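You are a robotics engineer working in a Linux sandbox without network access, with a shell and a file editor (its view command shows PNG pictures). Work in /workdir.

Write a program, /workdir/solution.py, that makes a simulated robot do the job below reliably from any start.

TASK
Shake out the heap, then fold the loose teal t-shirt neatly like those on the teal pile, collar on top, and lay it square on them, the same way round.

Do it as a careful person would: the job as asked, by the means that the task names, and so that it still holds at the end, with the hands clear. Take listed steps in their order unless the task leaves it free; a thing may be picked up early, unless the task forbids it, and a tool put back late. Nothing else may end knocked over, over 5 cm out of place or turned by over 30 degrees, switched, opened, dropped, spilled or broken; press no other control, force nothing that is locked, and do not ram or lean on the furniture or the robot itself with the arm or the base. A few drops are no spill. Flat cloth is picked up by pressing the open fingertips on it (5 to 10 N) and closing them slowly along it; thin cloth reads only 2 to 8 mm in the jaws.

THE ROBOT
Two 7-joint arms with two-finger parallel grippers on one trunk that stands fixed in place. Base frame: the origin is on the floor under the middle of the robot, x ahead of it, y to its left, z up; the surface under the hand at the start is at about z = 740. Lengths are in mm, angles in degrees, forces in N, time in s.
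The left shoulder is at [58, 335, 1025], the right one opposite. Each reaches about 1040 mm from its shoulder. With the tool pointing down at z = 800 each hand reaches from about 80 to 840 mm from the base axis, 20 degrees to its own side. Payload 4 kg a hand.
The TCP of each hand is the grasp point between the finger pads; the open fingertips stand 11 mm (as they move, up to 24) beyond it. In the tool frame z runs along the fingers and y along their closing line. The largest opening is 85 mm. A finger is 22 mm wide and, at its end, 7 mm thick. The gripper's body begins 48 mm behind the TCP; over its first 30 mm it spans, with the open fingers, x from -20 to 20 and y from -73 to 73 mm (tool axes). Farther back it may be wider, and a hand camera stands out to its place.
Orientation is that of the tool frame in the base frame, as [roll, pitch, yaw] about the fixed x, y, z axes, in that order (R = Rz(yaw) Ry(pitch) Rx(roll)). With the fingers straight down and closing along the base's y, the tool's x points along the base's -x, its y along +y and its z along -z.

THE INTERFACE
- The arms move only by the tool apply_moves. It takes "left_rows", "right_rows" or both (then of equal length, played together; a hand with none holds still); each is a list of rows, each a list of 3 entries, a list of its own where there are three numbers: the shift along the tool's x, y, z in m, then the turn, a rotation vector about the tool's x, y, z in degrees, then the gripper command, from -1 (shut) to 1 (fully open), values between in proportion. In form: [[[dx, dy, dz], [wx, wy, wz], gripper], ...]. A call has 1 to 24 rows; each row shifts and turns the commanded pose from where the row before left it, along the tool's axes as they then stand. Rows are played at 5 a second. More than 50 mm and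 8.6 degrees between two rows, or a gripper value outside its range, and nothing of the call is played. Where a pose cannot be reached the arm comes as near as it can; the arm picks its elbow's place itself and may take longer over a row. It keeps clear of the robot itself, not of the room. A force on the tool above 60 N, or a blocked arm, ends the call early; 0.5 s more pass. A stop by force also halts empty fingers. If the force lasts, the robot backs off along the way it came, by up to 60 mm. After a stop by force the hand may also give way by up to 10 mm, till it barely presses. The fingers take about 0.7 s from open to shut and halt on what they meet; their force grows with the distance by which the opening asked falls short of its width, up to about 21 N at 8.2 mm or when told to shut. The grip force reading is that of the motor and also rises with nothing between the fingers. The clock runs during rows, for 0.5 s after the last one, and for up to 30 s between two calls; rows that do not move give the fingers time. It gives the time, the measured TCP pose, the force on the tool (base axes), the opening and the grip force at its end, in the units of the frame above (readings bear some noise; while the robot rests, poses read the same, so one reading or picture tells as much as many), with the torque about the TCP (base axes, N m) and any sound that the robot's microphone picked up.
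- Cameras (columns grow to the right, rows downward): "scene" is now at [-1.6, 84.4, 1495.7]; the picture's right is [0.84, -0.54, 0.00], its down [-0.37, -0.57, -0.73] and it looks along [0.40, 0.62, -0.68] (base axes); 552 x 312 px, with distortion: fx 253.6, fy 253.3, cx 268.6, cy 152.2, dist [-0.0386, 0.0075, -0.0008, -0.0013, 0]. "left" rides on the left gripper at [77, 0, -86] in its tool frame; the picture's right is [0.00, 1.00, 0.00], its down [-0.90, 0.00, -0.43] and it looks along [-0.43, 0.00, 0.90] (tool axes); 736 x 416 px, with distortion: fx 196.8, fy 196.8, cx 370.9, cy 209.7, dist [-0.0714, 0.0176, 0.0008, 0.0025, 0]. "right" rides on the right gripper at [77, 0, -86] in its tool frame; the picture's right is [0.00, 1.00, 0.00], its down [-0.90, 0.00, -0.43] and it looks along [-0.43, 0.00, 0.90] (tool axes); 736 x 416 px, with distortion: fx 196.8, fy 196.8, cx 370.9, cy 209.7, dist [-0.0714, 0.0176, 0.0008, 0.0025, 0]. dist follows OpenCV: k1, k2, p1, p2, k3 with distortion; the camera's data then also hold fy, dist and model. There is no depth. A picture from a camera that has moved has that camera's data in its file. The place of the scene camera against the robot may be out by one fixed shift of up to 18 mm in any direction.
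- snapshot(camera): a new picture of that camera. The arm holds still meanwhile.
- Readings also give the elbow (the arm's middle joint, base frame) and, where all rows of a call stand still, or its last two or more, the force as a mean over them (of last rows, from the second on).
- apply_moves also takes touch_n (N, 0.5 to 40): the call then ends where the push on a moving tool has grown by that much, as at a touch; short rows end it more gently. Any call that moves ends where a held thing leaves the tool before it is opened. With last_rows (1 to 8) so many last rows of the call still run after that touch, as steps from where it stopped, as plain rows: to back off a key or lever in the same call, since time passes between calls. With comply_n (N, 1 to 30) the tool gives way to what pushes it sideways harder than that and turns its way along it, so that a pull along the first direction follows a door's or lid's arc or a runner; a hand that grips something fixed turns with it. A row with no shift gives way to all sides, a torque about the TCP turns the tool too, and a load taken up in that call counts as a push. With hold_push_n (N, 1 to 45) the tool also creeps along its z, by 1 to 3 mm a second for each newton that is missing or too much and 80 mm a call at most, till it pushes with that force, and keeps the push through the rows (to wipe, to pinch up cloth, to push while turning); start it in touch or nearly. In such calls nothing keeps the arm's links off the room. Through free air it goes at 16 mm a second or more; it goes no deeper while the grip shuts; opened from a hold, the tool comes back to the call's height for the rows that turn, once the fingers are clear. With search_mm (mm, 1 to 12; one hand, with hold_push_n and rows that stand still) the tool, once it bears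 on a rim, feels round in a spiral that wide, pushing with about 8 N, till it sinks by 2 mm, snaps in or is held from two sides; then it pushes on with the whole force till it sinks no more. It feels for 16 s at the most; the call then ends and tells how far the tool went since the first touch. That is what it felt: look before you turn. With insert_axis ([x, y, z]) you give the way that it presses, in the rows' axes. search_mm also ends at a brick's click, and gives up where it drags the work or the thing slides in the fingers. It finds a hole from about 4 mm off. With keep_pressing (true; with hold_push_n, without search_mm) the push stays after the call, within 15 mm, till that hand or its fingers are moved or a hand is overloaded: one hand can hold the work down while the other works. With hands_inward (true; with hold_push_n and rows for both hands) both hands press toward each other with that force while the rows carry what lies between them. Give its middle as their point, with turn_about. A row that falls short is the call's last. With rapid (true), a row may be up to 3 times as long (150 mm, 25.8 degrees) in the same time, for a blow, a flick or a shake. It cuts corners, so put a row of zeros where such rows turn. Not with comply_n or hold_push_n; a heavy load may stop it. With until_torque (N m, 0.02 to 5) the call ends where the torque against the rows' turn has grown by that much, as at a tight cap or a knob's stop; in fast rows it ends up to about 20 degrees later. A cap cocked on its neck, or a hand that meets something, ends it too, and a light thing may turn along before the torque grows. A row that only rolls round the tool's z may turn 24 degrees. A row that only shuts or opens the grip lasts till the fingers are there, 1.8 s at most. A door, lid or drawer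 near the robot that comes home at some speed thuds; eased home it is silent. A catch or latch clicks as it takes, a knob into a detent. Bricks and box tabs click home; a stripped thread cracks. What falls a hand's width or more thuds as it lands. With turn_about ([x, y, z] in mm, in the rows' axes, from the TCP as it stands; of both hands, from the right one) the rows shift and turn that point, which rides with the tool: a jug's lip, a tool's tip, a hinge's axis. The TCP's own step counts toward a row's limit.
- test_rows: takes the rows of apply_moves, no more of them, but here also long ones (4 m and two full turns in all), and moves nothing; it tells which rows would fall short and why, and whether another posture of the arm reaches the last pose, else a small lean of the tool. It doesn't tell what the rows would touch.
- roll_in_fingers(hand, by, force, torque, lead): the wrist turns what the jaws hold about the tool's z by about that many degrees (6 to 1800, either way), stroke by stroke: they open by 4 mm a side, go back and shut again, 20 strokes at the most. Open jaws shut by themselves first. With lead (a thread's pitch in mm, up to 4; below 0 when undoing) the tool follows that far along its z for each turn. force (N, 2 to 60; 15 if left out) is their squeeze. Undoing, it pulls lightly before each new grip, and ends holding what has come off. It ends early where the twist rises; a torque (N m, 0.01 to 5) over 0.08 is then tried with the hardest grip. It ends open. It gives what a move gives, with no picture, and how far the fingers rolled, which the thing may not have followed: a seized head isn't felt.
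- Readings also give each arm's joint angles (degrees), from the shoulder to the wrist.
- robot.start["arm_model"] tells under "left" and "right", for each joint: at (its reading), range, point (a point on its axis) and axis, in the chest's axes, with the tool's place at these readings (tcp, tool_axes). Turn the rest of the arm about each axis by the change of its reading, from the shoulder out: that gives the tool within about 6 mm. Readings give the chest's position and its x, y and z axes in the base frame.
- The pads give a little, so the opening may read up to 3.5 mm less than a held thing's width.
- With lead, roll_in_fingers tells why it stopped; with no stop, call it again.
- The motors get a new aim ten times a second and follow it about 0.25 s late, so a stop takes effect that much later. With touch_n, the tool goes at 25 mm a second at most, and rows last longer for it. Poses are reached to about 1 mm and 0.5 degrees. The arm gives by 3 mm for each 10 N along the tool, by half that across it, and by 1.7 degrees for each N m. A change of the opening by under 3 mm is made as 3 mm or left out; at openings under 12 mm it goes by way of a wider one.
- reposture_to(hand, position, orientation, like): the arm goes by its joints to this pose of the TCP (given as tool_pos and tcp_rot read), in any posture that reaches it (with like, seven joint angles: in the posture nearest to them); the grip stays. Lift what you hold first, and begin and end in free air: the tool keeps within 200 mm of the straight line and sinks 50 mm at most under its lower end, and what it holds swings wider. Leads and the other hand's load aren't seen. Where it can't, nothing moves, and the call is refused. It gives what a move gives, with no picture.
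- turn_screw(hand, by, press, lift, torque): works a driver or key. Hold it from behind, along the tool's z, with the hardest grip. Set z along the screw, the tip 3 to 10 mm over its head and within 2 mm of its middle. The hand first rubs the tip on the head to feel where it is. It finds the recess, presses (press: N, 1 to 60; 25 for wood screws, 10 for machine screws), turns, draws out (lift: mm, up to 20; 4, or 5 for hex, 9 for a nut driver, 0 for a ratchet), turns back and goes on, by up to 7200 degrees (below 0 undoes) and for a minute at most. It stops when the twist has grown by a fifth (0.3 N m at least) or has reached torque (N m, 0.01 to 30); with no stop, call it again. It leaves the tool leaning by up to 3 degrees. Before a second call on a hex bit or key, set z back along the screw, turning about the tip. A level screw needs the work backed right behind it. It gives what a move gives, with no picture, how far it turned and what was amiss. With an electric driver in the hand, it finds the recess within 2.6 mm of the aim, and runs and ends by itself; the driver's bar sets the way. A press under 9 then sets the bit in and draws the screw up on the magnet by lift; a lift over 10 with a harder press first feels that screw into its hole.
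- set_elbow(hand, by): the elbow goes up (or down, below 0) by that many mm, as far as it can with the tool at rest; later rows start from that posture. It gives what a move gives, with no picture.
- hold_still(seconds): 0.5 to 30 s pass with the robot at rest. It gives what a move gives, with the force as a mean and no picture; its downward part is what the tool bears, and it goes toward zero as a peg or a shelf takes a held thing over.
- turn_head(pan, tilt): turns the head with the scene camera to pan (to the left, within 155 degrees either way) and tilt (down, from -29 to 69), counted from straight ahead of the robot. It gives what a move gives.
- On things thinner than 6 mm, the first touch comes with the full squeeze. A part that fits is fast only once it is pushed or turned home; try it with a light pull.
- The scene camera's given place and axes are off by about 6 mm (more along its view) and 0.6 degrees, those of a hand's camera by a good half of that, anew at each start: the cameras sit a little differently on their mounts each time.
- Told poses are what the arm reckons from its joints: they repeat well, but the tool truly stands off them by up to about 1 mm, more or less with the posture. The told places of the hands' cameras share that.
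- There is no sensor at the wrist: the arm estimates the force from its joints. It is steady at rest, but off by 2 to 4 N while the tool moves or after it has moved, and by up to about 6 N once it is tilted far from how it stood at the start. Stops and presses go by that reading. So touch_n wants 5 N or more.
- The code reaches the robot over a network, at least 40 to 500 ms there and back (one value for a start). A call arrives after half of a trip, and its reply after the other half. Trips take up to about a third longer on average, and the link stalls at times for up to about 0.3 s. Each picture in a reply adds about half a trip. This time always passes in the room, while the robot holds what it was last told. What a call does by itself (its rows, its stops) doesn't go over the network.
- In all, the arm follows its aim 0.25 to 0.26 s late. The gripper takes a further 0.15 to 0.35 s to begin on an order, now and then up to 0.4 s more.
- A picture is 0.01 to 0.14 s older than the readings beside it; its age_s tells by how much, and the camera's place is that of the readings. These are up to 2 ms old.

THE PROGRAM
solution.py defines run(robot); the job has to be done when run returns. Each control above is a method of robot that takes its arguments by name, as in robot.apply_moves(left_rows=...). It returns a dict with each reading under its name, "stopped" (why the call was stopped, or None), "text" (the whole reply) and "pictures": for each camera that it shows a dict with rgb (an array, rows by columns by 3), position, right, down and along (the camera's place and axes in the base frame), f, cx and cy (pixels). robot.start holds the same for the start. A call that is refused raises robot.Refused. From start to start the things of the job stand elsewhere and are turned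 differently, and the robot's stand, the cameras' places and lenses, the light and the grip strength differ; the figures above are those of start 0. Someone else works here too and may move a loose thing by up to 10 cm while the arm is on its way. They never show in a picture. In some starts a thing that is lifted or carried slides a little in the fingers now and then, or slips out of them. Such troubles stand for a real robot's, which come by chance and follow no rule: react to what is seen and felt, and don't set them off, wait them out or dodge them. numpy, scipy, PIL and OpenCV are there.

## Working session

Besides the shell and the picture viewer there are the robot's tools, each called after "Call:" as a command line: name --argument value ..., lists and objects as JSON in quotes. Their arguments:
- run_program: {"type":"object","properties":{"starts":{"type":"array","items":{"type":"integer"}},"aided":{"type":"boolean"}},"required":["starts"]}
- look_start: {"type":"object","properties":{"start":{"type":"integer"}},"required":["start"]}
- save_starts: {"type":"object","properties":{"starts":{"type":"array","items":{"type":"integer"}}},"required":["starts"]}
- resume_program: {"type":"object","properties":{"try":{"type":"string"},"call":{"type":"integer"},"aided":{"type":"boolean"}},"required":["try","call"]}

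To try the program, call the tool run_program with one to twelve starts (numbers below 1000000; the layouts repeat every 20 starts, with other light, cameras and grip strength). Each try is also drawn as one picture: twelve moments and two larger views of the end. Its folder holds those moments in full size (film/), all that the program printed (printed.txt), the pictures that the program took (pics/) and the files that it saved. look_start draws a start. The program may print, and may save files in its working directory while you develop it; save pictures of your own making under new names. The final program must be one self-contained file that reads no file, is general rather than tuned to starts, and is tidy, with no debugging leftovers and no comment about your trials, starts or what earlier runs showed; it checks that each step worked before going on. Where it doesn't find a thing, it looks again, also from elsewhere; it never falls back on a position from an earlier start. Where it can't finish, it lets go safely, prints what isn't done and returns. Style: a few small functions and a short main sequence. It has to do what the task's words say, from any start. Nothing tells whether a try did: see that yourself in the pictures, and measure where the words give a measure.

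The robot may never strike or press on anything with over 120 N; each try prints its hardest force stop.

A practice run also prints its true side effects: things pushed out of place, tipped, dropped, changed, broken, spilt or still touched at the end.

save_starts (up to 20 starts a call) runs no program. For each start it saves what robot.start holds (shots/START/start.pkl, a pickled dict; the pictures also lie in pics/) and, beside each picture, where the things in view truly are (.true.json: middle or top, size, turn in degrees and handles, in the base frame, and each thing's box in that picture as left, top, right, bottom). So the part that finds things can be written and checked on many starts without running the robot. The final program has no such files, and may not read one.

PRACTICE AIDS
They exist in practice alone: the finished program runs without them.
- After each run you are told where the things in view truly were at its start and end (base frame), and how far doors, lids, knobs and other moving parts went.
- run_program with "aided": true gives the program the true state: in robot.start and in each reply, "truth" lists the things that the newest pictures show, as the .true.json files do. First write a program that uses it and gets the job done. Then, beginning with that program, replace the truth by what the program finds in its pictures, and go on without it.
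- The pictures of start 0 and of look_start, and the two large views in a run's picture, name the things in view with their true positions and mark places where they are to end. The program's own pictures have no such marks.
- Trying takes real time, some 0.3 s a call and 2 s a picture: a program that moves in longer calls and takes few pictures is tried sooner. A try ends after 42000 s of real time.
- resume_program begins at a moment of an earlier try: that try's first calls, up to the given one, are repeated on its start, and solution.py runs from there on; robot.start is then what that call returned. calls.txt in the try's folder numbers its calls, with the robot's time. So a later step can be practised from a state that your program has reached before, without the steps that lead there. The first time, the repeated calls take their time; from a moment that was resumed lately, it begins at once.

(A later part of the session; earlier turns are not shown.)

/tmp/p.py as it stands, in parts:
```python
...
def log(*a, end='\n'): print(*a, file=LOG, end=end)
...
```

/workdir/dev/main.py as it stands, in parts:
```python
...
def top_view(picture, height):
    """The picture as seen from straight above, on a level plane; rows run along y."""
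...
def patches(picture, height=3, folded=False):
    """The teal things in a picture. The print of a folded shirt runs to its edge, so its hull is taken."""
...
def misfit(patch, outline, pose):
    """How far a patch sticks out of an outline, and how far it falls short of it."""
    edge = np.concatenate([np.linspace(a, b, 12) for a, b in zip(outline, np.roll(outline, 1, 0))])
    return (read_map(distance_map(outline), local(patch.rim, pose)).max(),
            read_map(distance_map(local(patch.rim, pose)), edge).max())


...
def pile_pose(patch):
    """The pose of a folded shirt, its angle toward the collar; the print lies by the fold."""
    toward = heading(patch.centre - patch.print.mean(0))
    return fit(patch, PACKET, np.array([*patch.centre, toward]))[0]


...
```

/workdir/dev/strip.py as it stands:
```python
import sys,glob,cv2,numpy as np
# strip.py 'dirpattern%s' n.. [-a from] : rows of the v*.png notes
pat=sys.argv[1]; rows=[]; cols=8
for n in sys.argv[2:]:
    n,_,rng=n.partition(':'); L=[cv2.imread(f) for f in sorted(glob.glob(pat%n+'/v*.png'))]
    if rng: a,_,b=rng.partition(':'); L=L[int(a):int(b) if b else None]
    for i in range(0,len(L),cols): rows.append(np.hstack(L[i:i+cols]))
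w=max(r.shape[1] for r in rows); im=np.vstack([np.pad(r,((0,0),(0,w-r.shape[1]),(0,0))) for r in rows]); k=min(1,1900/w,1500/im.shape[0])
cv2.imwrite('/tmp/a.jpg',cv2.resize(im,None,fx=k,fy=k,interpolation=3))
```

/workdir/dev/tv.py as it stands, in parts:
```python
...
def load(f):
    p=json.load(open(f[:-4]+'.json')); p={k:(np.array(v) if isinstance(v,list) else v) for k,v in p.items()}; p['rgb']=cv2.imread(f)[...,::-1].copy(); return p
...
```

```bash
cd /workdir/runs/012_start22; ls; ls pics | tail -20; grep -v '^call\|^   ' log.txt | tail -40 | cut -c1-300
```

```text
calls.txt
film
film.png
log.txt
pics
printed.txt
solution.py
v01.png
v02.png
v03.png
v04.png
v05.png
v06.png
v07.png
v08.png
v09.png
v10.png
v11.png
v12.png
062_left.json
062_left.png
075_left.json
075_left.png
085_left.json
085_left.png
095_left.json
095_left.png
108_left.json
108_left.png
110_left.json
110_left.png
117_left.json
117_left.png
120_left.json
120_left.png
122_left.json
122_left.png
124_left.json
124_left.png
c66  7 real 90 dt 2.8 t 179 | L 353 369 768 F -3 1 4 w 2.8 q -30 36 -10 130 -22 22 -35 | R 406 20 766 F -2 1 8 w 3.2 q 42 45 -4 96 4 38 35 
c67  1 real 47 dt 1.1 t 180 | L 354 369 793 F -1 0 0 w 2.8 q -29 31 -8 129 -20 28 -37 | R 408 19 789 F 1 0 0 w 3.2 q 43 43 -3 96 3 42 36 
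c68  10 real 130 dt 3.0 t 183 | L 576 333 785 F 0 1 1 w 2.8 q 1 45 2 91 -3 44 -49 | R 481 9 776 F 1 0 2 w 3.2 q 40 48 3 86 -3 46 22 
## release  ['576 334', '481 9', '99 -13'] sweep=52.00 rise=0.00 opening=48.00 h=22.00 nip=36.00
c69  8 real 165 dt 3.0 t 186 | L 628 396 907 F -1 0 1 w 48.4 q -5 42 4 70 -3 68 -43 | R 532 -68 898 F 0 1 0 w 48.4 q 30 38 2 80 -1 62 31 
c70  6 real 10 dt 2.2 t 188 | L 479 230 1250 F -2 0 1 w 84.8 q 8 17 -9 48 3 110 -15 | R 520 -129 981 F 1 1 0 w 84.8 q 35 29 18 80 -9 72 -16 
c71 snap truth ['574 -9 770', '512 -6 764', '608 344 763', '557 352 746'] neck 594 441 742 open 0.48 top 778.0 
## side 535 -13 82  score=0.00 out=14.00 short=166.79 z=5.00 x0=-13.22 x1=474.62 y0=-107.10 y1=103.59
## strip 538 -15 83  score=0.76 out=10.00 short=37.15 z=5.00 x0=-10.85 x1=476.89 y0=-106.39 y1=103.70
c72  10 real 9 dt 3.6 t 192 | L 581 -20 798 F -1 0 0 w 48.4 q 30 65 -9 44 8 80 -33 | R 458 -5 797 F 1 1 0 w 48.0 q 74 42 32 114 5 9 -64 
c73  3 real 25 dt 1.5 t 193 | L 581 -19 768 F 0 0 0 w 48.4 q 30 66 -9 47 8 76 -32 | R 458 -4 769 F 1 2 2 w 48.0 q 73 46 31 115 4 4 -64 
c74  7 real 71 dt 2.3 t 196 | L 583 4 768 F -2 0 0 w 2.4 q 28 65 -9 51 8 73 -31 | R 459 20 769 F 0 -2 1 w 2.8 q 75 48 31 112 3 8 -65 
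c75  1 real 40 dt 1.0 t 197 | L 582 5 792 F 0 0 -1 w 2.4 q 28 63 -9 50 8 76 -31 | R 458 20 794 F 1 0 0 w 2.8 q 76 44 32 111 3 11 -64 
c76  10 real 136 dt 3.7 t 200 | L 548 -258 784 F -2 0 2 w 2.4 q 29 70 -27 51 -6 45 -27 | R 433 -265 790 F 1 0 1 w 2.8 q -32 40 -38 125 20 17 -23 
c77  15 real 201 dt 4.7 t 205 | L 619 127 793 F -1 0 1 w 2.4 q 1 67 -24 51 0 79 -9 | R 495 131 796 F 0 0 2 w 2.8 q 40 51 -19 81 36 40 -83 
## release  ['612 120', '501 134', '16 99'] sweep=52.00 rise=0.00 opening=48.00 h=31.47 nip=26.00
c78  8 real 114 dt 3.9 t 209 | L 627 248 915 F 0 -1 1 w 48.4 q -9 59 -24 43 0 96 -2 | R 504 113 916 F 0 0 1 w 48.4 q 35 42 -24 77 30 53 -74 
c79  5 real 10 dt 2.6 t 212 | L 504 57 1080 F 0 0 0 w 85.2 q 21 31 -21 60 11 90 -39 | R 519 -275 981 F 0 1 1 w 85.2 q -16 29 -36 87 17 70 -22 
c80 set_elbow 0 real 5 dt 1.5 t 213 | R 519 -274 981 F 0 0 1 w 85.2 q -10 26 -25 87 12 69 -17 
c81 set_elbow 0 real 5 dt 1.8 t 215 | R 519 -274 981 F 0 -1 0 w 85.2 q 3 24 -6 88 2 68 -9 
c82 snap truth ['606 162 772', '543 137 746', '566 96 762', '509 97 745'] neck 542 189 742 open 0.28 top 788.0 
## packet 534 69 85  score=0.62 out=28.00 short=4.39 z=12.00 x0=-129.76 x1=139.62 y0=-105.90 y1=106.47
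guess 547 56 83 across 58.0
c83  10 real 11 dt 4.3 t 219 | L 496 805 1079 F 0 1 1 w 85.2 q -51 37 -8 50 6 78 45 | R 520 -130 981 F 0 1 1 w 85.2 q 19 29 -7 80 4 71 -27 
c84 snap truth ['606 162 772', '543 137 746', '566 96 762', '509 97 745'] neck 542 189 742 open 0.28 top 788.0 pile 517 807 771 17.0 pile 526 820 750 14.0 
## home 521 807 16  score=0.00 out=4.39 short=5.60 z=33.00 x0=-121.13 x1=113.07 y0=-104.76 y1=107.47
goal 500 350 -21
c85  10 real 10 dt 3.6 t 223 | L 483 950 835 F 0 1 4 w 85.2 q -39 63 24 49 0 55 -59 
c86  4 real 10 dt 2.4 t 225 | L 483 922 754 F 0 1 1 w 85.2 q -40 68 21 49 -3 54 -58 
c87  22 real 33 dt 5.3 t 230 | L 535 456 756 F 0 1 0 w 85.2 q -14 46 3 97 -5 37 -49 
c88  4 real 6 dt 1.7 t 232 | L 548 490 896 F -1 0 -1 w 85.2 q -16 36 4 85 -4 59 -47 
c89  6 real 6 dt 2.0 t 234 | L 476 350 1081 F 0 1 1 w 85.2 q -12 17 -13 81 4 85 -1 | R 520 -129 980 F 0 0 1 w 85.2 q 19 30 -7 80 4 71 -26 
c90 snap truth ['606 162 772', '543 137 746', '566 96 762', '509 97 745'] neck 542 189 742 open 0.28 top 788.0 pile 486 347 771 -25.0 pile 498 351 750 -26.0 
c91  4 real 5 dt 2.6 t 237 | L 470 520 1250 F -1 0 0 w 85.2 q -30 18 -9 47 4 108 22 | R 520 -130 981 F 0 0 1 w 85.2 q 19 30 -7 80 4 71 -27 
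c92 snap truth ['606 162 772', '543 137 746', '566 96 762', '509 97 745'] neck 542 189 742 open 0.28 top 788.0 
c93  3 real 5 dt 2.2 t 239 | L 419 680 1200 F -1 1 1 w 85.2 q -47 22 -5 50 2 100 43 | R 520 -130 980 F 1 1 1 w 85.2 q 19 29 -7 80 4 70 -26 
c94 snap truth ['606 162 772', '543 137 746', '566 96 762', '509 97 745'] neck 542 189 742 open 0.28 top 788.0 
c95  5 real 8 dt 3.3 t 242 | L 519 300 1248 F -1 0 1 w 85.2 q -3 18 -13 48 5 105 -6 | R 520 -129 981 F 1 1 1 w 85.2 q 19 30 -7 79 4 71 -27 
c96 snap truth ['606 162 772', '543 137 746', '566 96 762', '509 97 745'] neck 542 189 742 open 0.28 top 788.0 
TROUBLE the pile is not to be seen
```

```bash
cd /workdir/dev; cat > /tmp/t.py <<'E'
import sys; sys.path.insert(0,'/workdir/dev')
import tv,cv2,numpy as np,glob
m=tv.m
R=[]
for f in ['110','117','122']:
    p=tv.load('/workdir/runs/012_start22/pics/%s_left.png'%f)
    v=m.top_view(p,33).copy()
    for P in m.patches(p,33,True):
        pose=m.pile_pose(P) if P.face_up else None
        print(f,P.area,P.face_up,P.centre.round(),pose, None if pose is None else m.misfit(P,m.PACKET,pose))
        for q in P.rim: v[int((q[1]+180)/2.5),int((q[0]-200)/2.5)]=255,0,0
    R.append(v.transpose(1,0,2)[::-1,::-1])
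cv2.imwrite('/tmp/a.jpg',np.hstack(R)[...,::-1])
E
python /tmp/t.py; grep -h '^## \(home\|work\|laid\|back\)\|^goal' ../runs/012_start*/log.txt | cut -c1-150 | head -70
```

```text
110 46731.25 True [517. 807.] [520.65902915 807.34960313  15.94655656] (np.float32(4.3938), np.float32(5.6))
117 120218.75 True [506. 212.] [511.8517921   98.94947589 -66.06717441] (np.float32(258.7876), np.float32(10.3938))
122 117993.75 True [504. 220.] [507.83706881 106.33198919 -67.32605938] (np.float32(257.1814), np.float32(8.3938))
## home 431 820 -2  score=0.00 out=-2.00 short=11.59 z=33.00 x0=-116.45 x1=108.51 y0=-100.27 y1=103.02
goal 450 350 7
## work 448 346 2  score=0.00 out=2.00 short=16.79 z=33.00 x0=-118.09 x1=104.98 y0=-99.00 y1=105.15
## laid 448 346 2  score=0.00 out=9.99 short=14.79 z=52.00 x0=-113.67 x1=110.96 y0=-105.19 y1=104.24
## back 431 820 -2  score=0.00 out=18.00 short=19.18 z=52.00 x0=-106.00 x1=111.76 y0=-113.52 y1=97.53
## home 483 776 -12  score=0.00 out=4.00 short=9.99 z=33.00 x0=-119.58 x1=111.25 y0=-103.57 y1=105.04
goal 450 350 3
## work 448 344 0  score=0.00 out=4.00 short=10.79 z=33.00 x0=-120.34 x1=109.39 y0=-99.47 y1=103.71
## laid 448 344 0  score=0.00 out=18.39 short=14.00 z=52.00 x0=-116.03 x1=117.25 y0=-114.69 y1=98.69
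## back 483 776 -12  score=0.00 out=22.00 short=15.59 z=52.00 x0=-125.17 x1=117.60 y0=-118.77 y1=103.09
## home 512 723 31  score=0.00 out=-2.00 short=12.39 z=33.00 x0=-117.50 x1=108.35 y0=-102.16 y1=104.39
goal 606 350 -3
## work 597 353 -5  score=0.00 out=2.00 short=12.79 z=33.00 x0=-119.26 x1=110.57 y0=-101.46 y1=103.90
## laid 597 353 -5  score=0.00 out=26.00 short=17.19 z=52.00 x0=-119.03 x1=119.76 y0=-95.26 y1=124.12
## back 512 723 31  score=0.00 out=26.00 short=14.00 z=52.00 x0=-115.72 x1=122.60 y0=-95.66 y1=123.61
## home 473 719 0  score=0.00 out=5.60 short=8.39 z=33.00 x0=-120.03 x1=112.34 y0=-101.50 y1=103.79
goal 472 350 0
## work 470 351 -4  score=0.00 out=4.39 short=9.99 z=33.00 x0=-119.78 x1=111.79 y0=-102.11 y1=106.06
## laid 470 351 -4  score=0.00 out=64.00 short=12.79 z=52.00 x0=-183.43 x1=110.10 y0=-120.03 y1=103.88
## back 473 719 0  score=0.00 out=62.00 short=17.58 z=52.00 x0=-182.54 x1=107.51 y0=-114.14 y1=108.78
## home 460 720 -4  score=0.00 out=2.80 short=11.59 z=33.00 x0=-119.45 x1=109.20 y0=-102.11 y1=104.60
goal 450 350 1
## work 442 347 -3  score=0.00 out=2.80 short=12.79 z=33.00 x0=-119.18 x1=110.77 y0=-100.37 y1=104.58
## laid 442 347 -3  score=0.00 out=21.97 short=10.00 z=52.00 x0=-132.65 x1=108.54 y0=-101.77 y1=113.59
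## back 460 720 -4  score=0.00 out=26.79 short=14.79 z=52.00 x0=-141.58 x1=102.89 y0=-104.77 y1=112.42
## home 457 740 -2  score=0.00 out=4.00 short=8.79 z=33.00 x0=-119.45 x1=111.74 y0=-103.73 y1=102.04
goal 450 350 0
## work 450 350 -1  score=0.00 out=4.00 short=14.00 z=33.00 x0=-121.17 x1=107.17 y0=-100.01 y1=101.66
## laid 450 350 -1  score=0.00 out=15.98 short=14.39 z=52.00 x0=-128.76 x1=104.88 y0=-111.09 y1=97.50
## back 457 740 -2  score=0.00 out=28.00 short=22.00 z=52.00 x0=-144.72 x1=103.91 y0=-121.73 y1=105.17
## home 485 850 22  score=0.00 out=2.00 short=11.20 z=33.00 x0=-118.32 x1=108.70 y0=-102.87 y1=103.95
goal 500 350 -18
## work 492 348 -22  score=0.00 out=4.00 short=9.99 z=33.00 x0=-120.94 x1=110.49 y0=-103.60 y1=104.38
## laid 492 348 -22  score=0.00 out=12.00 short=11.59 z=52.00 x0=-125.40 x1=108.18 y0=-99.69 y1=107.59
## back 485 850 22  score=0.00 out=10.00 short=16.79 z=52.00 x0=-119.35 x1=102.06 y0=-97.35 y1=107.78
## home 458 815 -17  score=0.00 out=4.00 short=8.79 z=33.00 x0=-120.60 x1=111.46 y0=-104.22 y1=105.29
goal 450 350 15
## work 445 344 11  score=0.00 out=2.80 short=9.99 z=33.00 x0=-118.87 x1=111.55 y0=-102.97 y1=106.76
## laid 445 344 11  score=0.00 out=14.79 short=14.39 z=52.00 x0=-113.24 x1=123.86 y0=-100.78 y1=110.58
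## back 458 815 -17  score=0.00 out=12.79 short=14.39 z=52.00 x0=-117.69 x1=123.66 y0=-106.36 y1=110.54
## home 521 807 16  score=0.00 out=4.39 short=5.60 z=33.00 x0=-121.13 x1=113.07 y0=-104.76 y1=107.47
goal 500 350 -21
## home 476 856 15  score=0.00 out=4.00 short=8.00 z=33.00 x0=-119.52 x1=111.49 y0=-104.27 y1=107.72
goal 500 350 -10
## work 495 351 -15  score=0.00 out=4.39 short=8.39 z=33.00 x0=-122.49 x1=112.02 y0=-104.86 y1=107.52
## laid 495 351 -15  score=0.00 out=23.18 short=13.18 z=52.00 x0=-134.76 x1=119.32 y0=-118.35 y1=102.68
## back 476 856 15  score=0.00 out=29.97 short=12.39 z=52.00 x0=-135.83 x1=123.44 y0=-126.32 y1=102.01
```

View /tmp/a.jpg

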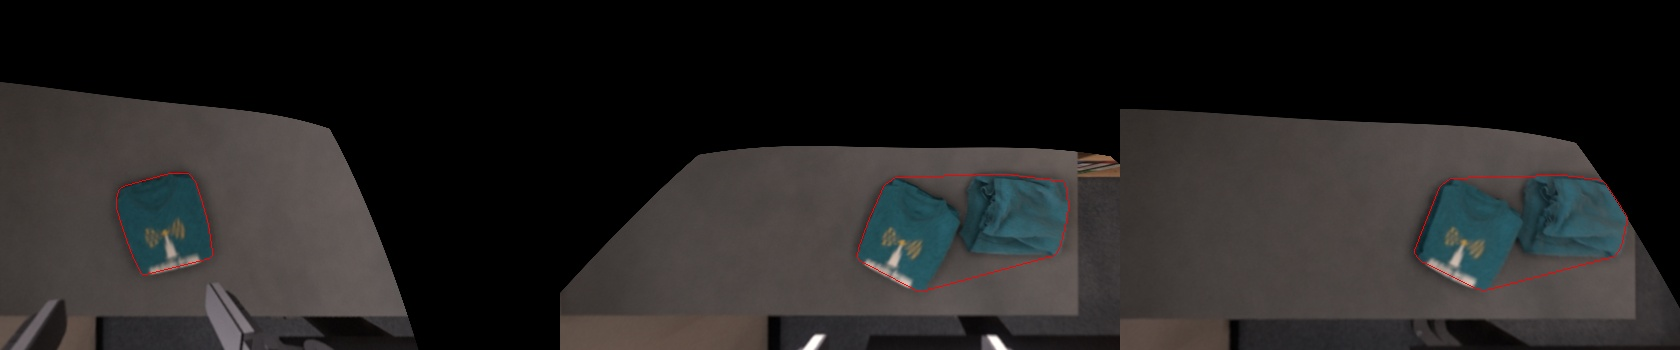

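```bash
cd /workdir/dev; K=.8 python fin.py 012 packet,laid 12 13 14 17 19 20 21 23 15; grep -h '^c.*snap' ../runs/012_start{13,17,19,20,21,23}/log.txt | grep pile | cut -c1-220 | awk 'NR%1==0' | tail -40
```

```text
c104 snap truth ['563 136 751', '527 165 744', '553 98 755', '529 76 758'] neck 533 185 742 open 0.29 top 785.0 pile 452 721 771 -3.0 pile 461 722 750 -5.0 
c110 snap truth ['563 136 751', '527 165 744', '553 98 755', '529 76 758'] neck 533 185 742 open 0.29 top 785.0 pile 436 348 771 -2.0 pile 445 346 750 -4.0 
c115 snap truth ['565 123 761', '518 154 769', '555 91 758', '529 72 758'] neck 528 145 766 open 0.24 top 802.0 pile 436 348 771 -2.0 pile 445 346 750 -4.0 
c116 snap truth ['565 123 761', '518 154 769', '555 91 758', '529 72 758'] neck 528 145 766 open 0.24 top 802.0 pile 436 348 771 -2.0 pile 445 346 750 -4.0 
c119 snap truth ['301 389 982', '284 350 993', '312 390 918', '319 366 897'] neck 281 354 990 open 0.08 top 1015.0 pile 436 348 771 -2.0 pile 445 346 750 -4.0 
c121 snap truth ['508 376 795', '509 339 819', '441 383 791', '416 362 793'] neck 481 342 806 open 0.23 top 829.0 pile 436 348 771 -2.0 pile 445 346 750 -4.0 
c124 snap truth ['509 374 788', '528 344 797', '441 383 791', '415 362 793'] neck 532 342 806 open 0.26 top 827.0 pile 436 348 771 -2.0 pile 445 346 750 -4.0 
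c131 snap truth ['521 752 789', '541 722 797', '452 757 792', '428 736 793'] neck 546 721 805 open 0.27 top 827.0 pile 449 722 771 1.0 pile 457 720 750 -1.0 
c115 snap truth ['661 135 754', '557 159 746', '601 92 767', '566 43 756'] neck 573 182 744 open 0.27 top 783.0 pile 444 737 771 -3.0 pile 453 738 750 -5.0 
c121 snap truth ['661 135 754', '557 159 746', '601 92 767', '566 43 756'] neck 573 182 744 open 0.27 top 783.0 pile 433 349 771 -2.0 pile 442 347 750 -4.0 
c126 snap truth ['660 123 761', '553 147 765', '600 89 770', '567 43 755'] neck 568 145 784 open 0.23 top 786.0 pile 433 349 771 -2.0 pile 442 347 750 -4.0 
c127 snap truth ['660 123 761', '553 147 765', '600 89 770', '567 43 755'] neck 568 145 783 open 0.23 top 786.0 pile 433 349 771 -2.0 pile 442 347 750 -4.0 
c130 snap truth ['303 428 990', '298 325 990', '318 375 907', '309 360 852'] neck 302 339 1011 open 0.08 top 1022.0 pile 433 349 771 -2.0 pile 442 347 750 -4.0 
c132 snap truth ['512 422 800', '510 321 809', '424 370 788', '370 361 792'] neck 510 333 825 open 0.25 top 830.0 pile 433 349 771 -2.0 pile 442 347 750 -4.0 
c135 snap truth ['513 425 796', '526 321 795', '424 370 788', '369 361 791'] neck 532 335 797 open 0.27 top 822.0 pile 433 349 771 -2.0 pile 442 347 750 -4.0 
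c141 snap truth ['503 824 795', '528 724 794', '422 759 789', '368 743 791'] neck 533 738 795 open 0.26 top 823.0 pile 433 738 771 5.0 pile 445 732 750 5.0 
c152 snap truth ['592 156 754', '494 162 748', '540 104 764', '550 93 747'] neck 538 186 742 open 0.28 top 788.0 pile 480 846 771 22.0 pile 488 856 750 19.0 
c158 snap truth ['592 156 754', '494 162 748', '540 104 764', '550 93 747'] neck 538 186 742 open 0.28 top 788.0 pile 488 349 771 -23.0 pile 500 350 750 -23.0 
c163 snap truth ['597 133 777', '497 138 778', '539 100 769', '550 93 749'] neck 542 150 775 open 0.23 top 797.0 pile 488 349 771 -23.0 pile 500 350 750 -23.0 
c164 snap truth ['597 133 777', '498 137 778', '539 100 768', '550 93 749'] neck 542 150 775 open 0.23 top 797.0 pile 488 349 771 -23.0 pile 500 350 750 -23.0 
c167 snap truth ['380 451 1007', '342 366 1012', '378 388 942', '356 410 932'] neck 345 409 1008 open 0.08 top 1026.0 pile 488 349 771 -23.0 pile 500 350 750 -23.0 
c169 snap truth ['573 372 804', '535 287 812', '507 337 788', '497 356 810'] neck 540 328 809 open 0.23 top 824.0 pile 488 349 771 -23.0 pile 500 350 750 -23.0 
c172 snap truth ['591 364 800', '558 278 806', '506 337 788', '496 356 810'] neck 579 309 817 open 0.25 top 830.0 pile 488 349 771 -23.0 pile 500 350 750 -23.0 
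c178 snap truth ['537 932 801', '578 849 807', '499 852 788', '479 857 810'] neck 570 885 817 open 0.26 top 830.0 pile 479 846 771 24.0 pile 489 849 750 23.0 
c147 snap truth ['601 142 758', '532 145 754', '566 118 762', '624 61 756'] neck 569 188 742 open 0.27 top 786.0 pile 453 820 771 -16.0 pile 462 819 750 -18.0 
c153 snap truth ['601 142 758', '532 145 754', '566 118 762', '624 61 756'] neck 569 188 742 open 0.27 top 786.0 pile 438 345 771 12.0 pile 450 355 750 10.0 
c158 snap truth ['601 130 785', '531 132 778', '564 118 769', '624 68 758'] neck 566 143 771 open 0.22 top 798.0 pile 438 345 771 12.0 pile 450 355 750 10.0 
c159 snap truth ['601 130 785', '531 132 778', '564 118 769', '624 68 758'] neck 566 143 771 open 0.22 top 798.0 pile 438 345 771 12.0 pile 450 355 750 10.0 
c162 snap truth ['303 366 1008', '305 303 1002', '326 331 960', '289 395 926'] neck 290 331 1007 open 0.07 top 1029.0 pile 438 345 771 12.0 pile 450 355 750 10.0 
c164 snap truth ['509 405 819', '515 343 816', '488 363 786', '445 423 796'] neck 498 370 813 open 0.22 top 839.0 pile 438 345 771 12.0 pile 450 355 750 10.0 
c167 snap truth ['537 408 793', '532 353 791', '489 363 787', '442 423 799'] neck 559 386 789 open 0.25 top 820.0 pile 438 345 771 12.0 pile 450 355 750 10.0 
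c173 snap truth ['566 834 793', '539 785 791', '504 813 788', '487 887 799'] neck 577 804 789 open 0.26 top 820.0 pile 450 818 771 -13.0 pile 458 809 750 -14.0 
c164 snap truth ['584 157 754', '518 169 744', '565 98 759', '504 52 750'] neck 527 181 742 open 0.27 top 778.0 pile 464 852 771 17.0 pile 474 865 750 14.0 
c171 snap truth ['584 157 754', '518 169 744', '565 98 759', '504 52 750'] neck 527 181 742 open 0.27 top 778.0 pile 482 349 771 -14.0 pile 494 346 750 -14.0 
c176 snap truth ['581 138 778', '519 148 777', '566 96 761', '503 52 750'] neck 527 150 780 open 0.23 top 802.0 pile 482 349 771 -14.0 pile 494 346 750 -14.0 
c177 snap truth ['580 138 778', '519 148 777', '566 96 761', '503 52 750'] neck 527 150 780 open 0.23 top 802.0 pile 482 349 771 -14.0 pile 494 346 750 -14.0 
c180 snap truth ['362 430 1001', '341 378 1004', '373 408 932', '347 351 886'] neck 339 380 1005 open 0.07 top 1027.0 pile 482 349 771 -14.0 pile 494 346 750 -14.0 
c182 snap truth ['564 379 807', '541 325 818', '503 376 793', '445 321 803'] neck 539 329 813 open 0.22 top 833.0 pile 482 349 771 -14.0 pile 494 346 750 -14.0 
c185 snap truth ['571 370 802', '582 319 805', '502 377 794', '443 322 804'] neck 570 314 801 open 0.25 top 820.0 pile 482 349 771 -14.0 pile 494 346 750 -14.0 
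c192 snap truth ['529 914 802', '566 876 805', '468 882 794', '448 804 804'] neck 558 866 801 open 0.26 top 819.0 pile 466 847 771 19.0 pile 479 844 750 19.0 
```

View /tmp/a.jpg

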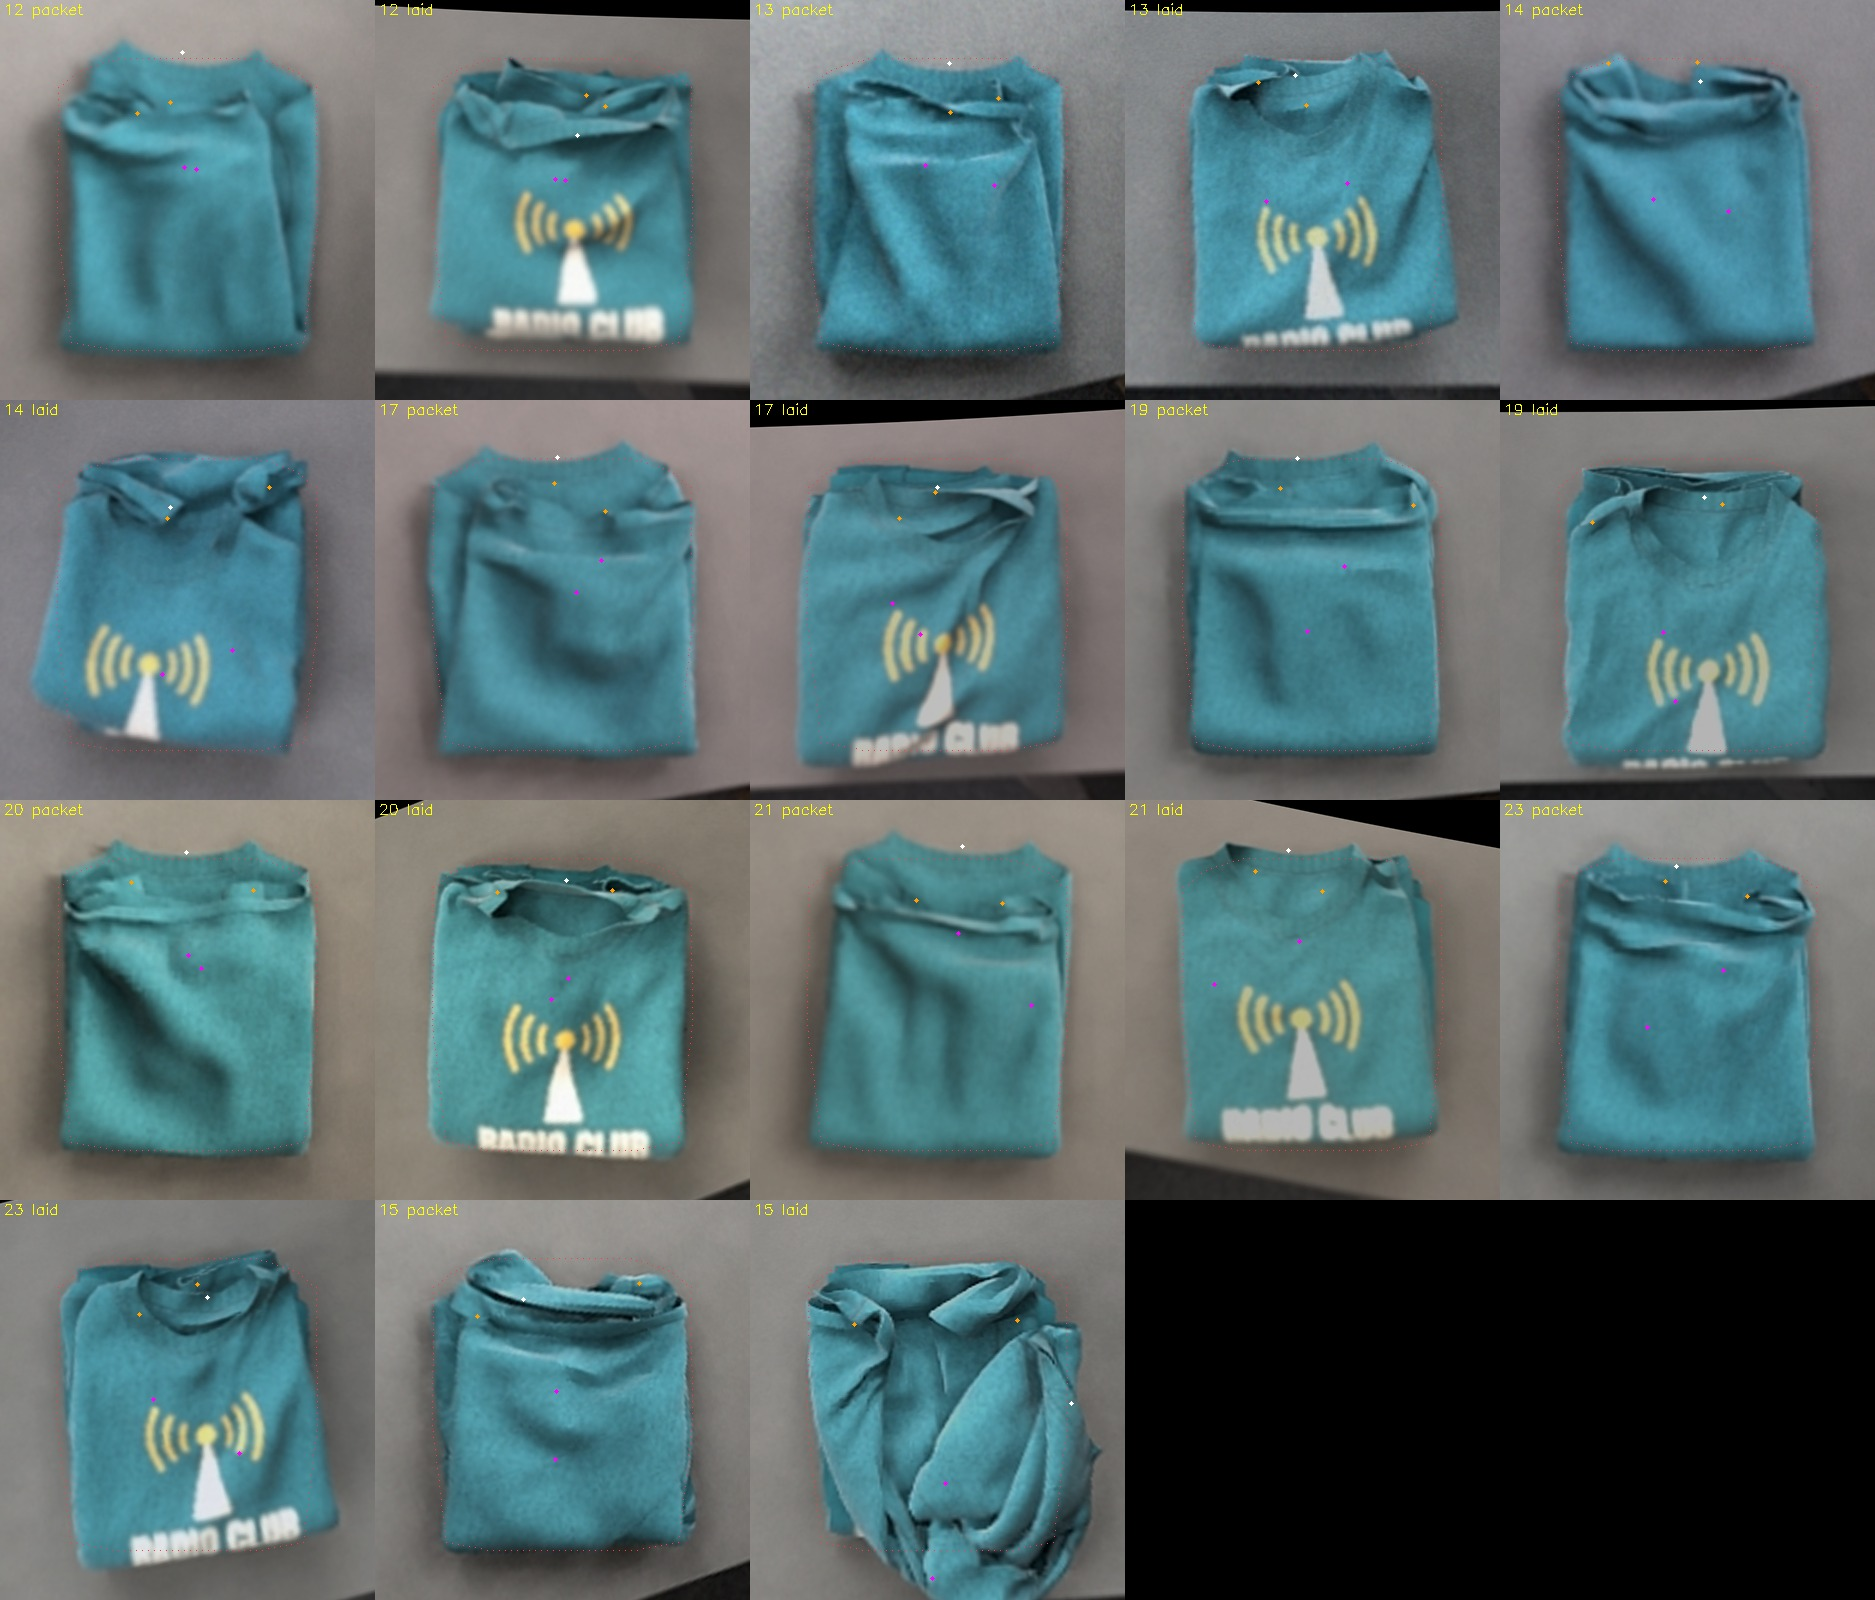

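```bash
cd /workdir/dev; cat > rel.py <<'E'
import re,sys,numpy as np,glob,collections
run=sys.argv[1]; D=collections.defaultdict(list)
for d in sorted(glob.glob(f'/workdir/runs/{run}_start*')):
    s=d.split('start')[1]; hold=None; rel=None
    for l in open(d+'/log.txt'):
        if l.startswith('## hold'): hold=l.split()[2]; rel=None
        if l.startswith('FLAT'): break
        if l.startswith('## release'):
            c=[np.array(list(map(float,x.split()))) for x in eval(re.search(r'\[.*\]',l)[0])]; kv=dict((k,float(v)) for k,v in re.findall(r'(\w+)=([-\d.]+)',l)); rel=(c,kv)
        if ' snap' in l and rel and 'truth' in l and hold in('side','hem','pull'):
            q=re.search(r"truth (\[.*?\]) neck",l); T=np.array([list(map(float,x.split())) for x in eval(q[1])]); c,kv=rel; rel=None
            if not c[2].any(): continue
            a=c[2]/100
            for i in ([1] if hold=='side' else [0,1]):
                t=min(T[:2],key=lambda t:np.linalg.norm(t[:2]-c[i])); D[hold,(kv['sweep'],kv['rise'],kv['opening'],kv['h']>15 and round(kv['h']/5)*5),kv['nip']].append('%d/%d'%((t[:2]-c[i])@a,t[2]-740))
            if hold=='side':
                t=min(T[2:],key=lambda t:np.linalg.norm(t[:2]-c[0])); D['sleeve',(kv['sweep'],kv['rise'],kv['opening'],kv['h']>15 and round(kv['h']/5)*5),kv['nip']].append('%d/%d'%((t[:2]-c[0])@a,t[2]-740))
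for k in sorted(D): print(k,' '.join(D[k]))
E
python rel.py 012; python strip.py ../runs/012_start%s 16 18 15
```

```text
('hem', (14.0, 0.0, 48.0, False), 26.0) 27/4 16/9
('hem', (52.0, 0.0, 48.0, 20), 26.0) 16/2 19/12
('pull', (14.0, 0.0, 48.0, False), 36.0) 11/2 29/2
('pull', (52.0, 0.0, 48.0, 20), 26.0) 25/2 9/1
('pull', (52.0, 0.0, 48.0, 20), 36.0) 21/3 45/2 7/2 8/2 29/2 21/4
('pull', (52.0, 14.0, 48.0, False), 26.0) 11/1 0/14 29/2 20/2
('pull', (52.0, 14.0, 48.0, False), 36.0) 20/2 19/2 19/5 4/1
('pull', (55.0, 0.0, 20.0, False), 36.0) 21/2 0/2
('side', (14.0, 0.0, 48.0, False), 26.0) -19/3 5/4 16/12
('side', (14.0, 0.0, 48.0, False), 36.0) -2/2 -16/2 -2/20 18/14 20/5
('side', (14.0, 0.0, 48.0, 25), 26.0) 29/2
('side', (14.0, 0.0, 48.0, 25), 36.0) 9/2 23/13 -19/12 -13/10 -12/11 16/12
('side', (52.0, 0.0, 48.0, False), 26.0) 50/13 19/9 58/19 15/2 18/2
('side', (52.0, 0.0, 48.0, False), 36.0) 31/19
('side', (52.0, 0.0, 48.0, 20), 26.0) 32/2 29/6
('side', (52.0, 0.0, 48.0, 20), 36.0) 0/13 21/10 25/9 31/2 38/13 13/4
('side', (52.0, 14.0, 48.0, False), 26.0) 6/9 53/5 23/12 16/14 -5/9 9/2 5/15 7/15
('side', (52.0, 14.0, 48.0, False), 36.0) -11/6
('side', (55.0, 0.0, 20.0, False), 26.0) 24/12 22/2 14/7
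('side', (55.0, 0.0, 20.0, False), 36.0) 10/2 -11/2 21/5 9/1 13/2
('sleeve', (14.0, 0.0, 48.0, False), 26.0) 2/23 9/5 15/6
('sleeve', (14.0, 0.0, 48.0, False), 36.0) 15/6 9/4 41/7 19/4 8/5
('sleeve', (14.0, 0.0, 48.0, 25), 26.0) -2/13
('sleeve', (14.0, 0.0, 48.0, 25), 36.0) 12/19 8/20 22/11 17/7 9/34 27/15
('sleeve', (52.0, 0.0, 48.0, False), 26.0) 37/15 37/1 24/2 26/3 27/1
('sleeve', (52.0, 0.0, 48.0, False), 36.0) -15/20
('sleeve', (52.0, 0.0, 48.0, 20), 26.0) 18/5 14/18
('sleeve', (52.0, 0.0, 48.0, 20), 36.0) 13/17 17/7 24/4 33/1 34/10 12/5
('sleeve', (52.0, 14.0, 48.0, False), 26.0) 5/12 24/14 10/14 3/12 -8/1 -6/9 11/22 -10/9
('sleeve', (52.0, 14.0, 48.0, False), 36.0) 30/11
('sleeve', (55.0, 0.0, 20.0, False), 26.0) 25/10 8/6 25/5
('sleeve', (55.0, 0.0, 20.0, False), 36.0) 18/2 6/1 8/1 9/1 17/1
```

View /tmp/a.jpg

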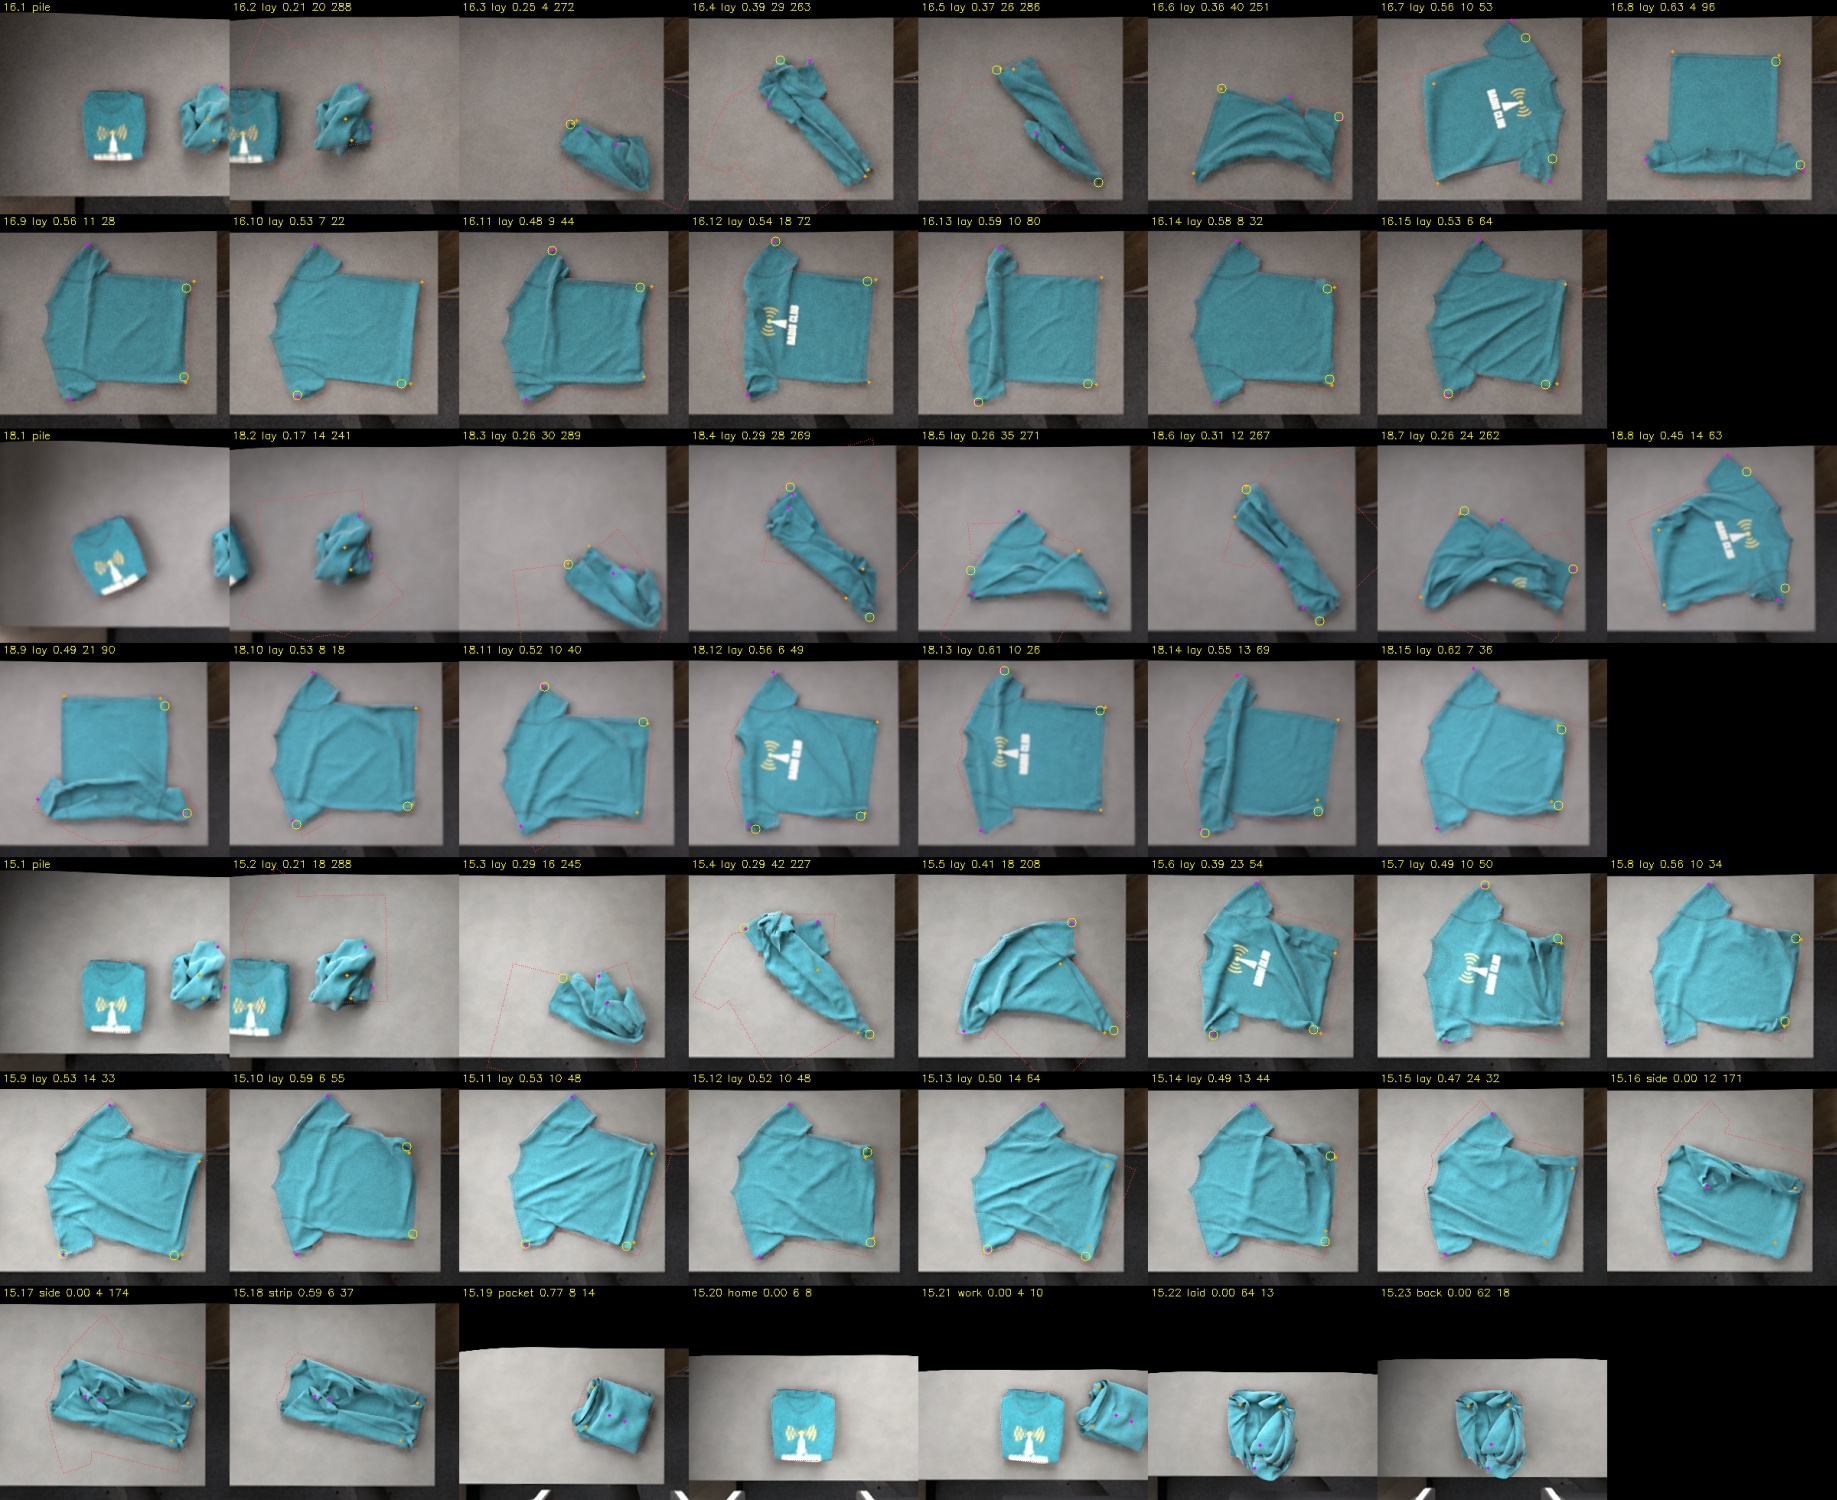

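```bash
cd /workdir/dev; python strip.py ../runs/012_start%s 12:3:11 13:2:10 14:2:10 17:2:10 19:3:11 22:1:9; cp /tmp/a.jpg /tmp/b.jpg; python strip.py ../runs/012_start%s 20:1:16 21:1:15 23:1:17
```

```text
(no output)
```

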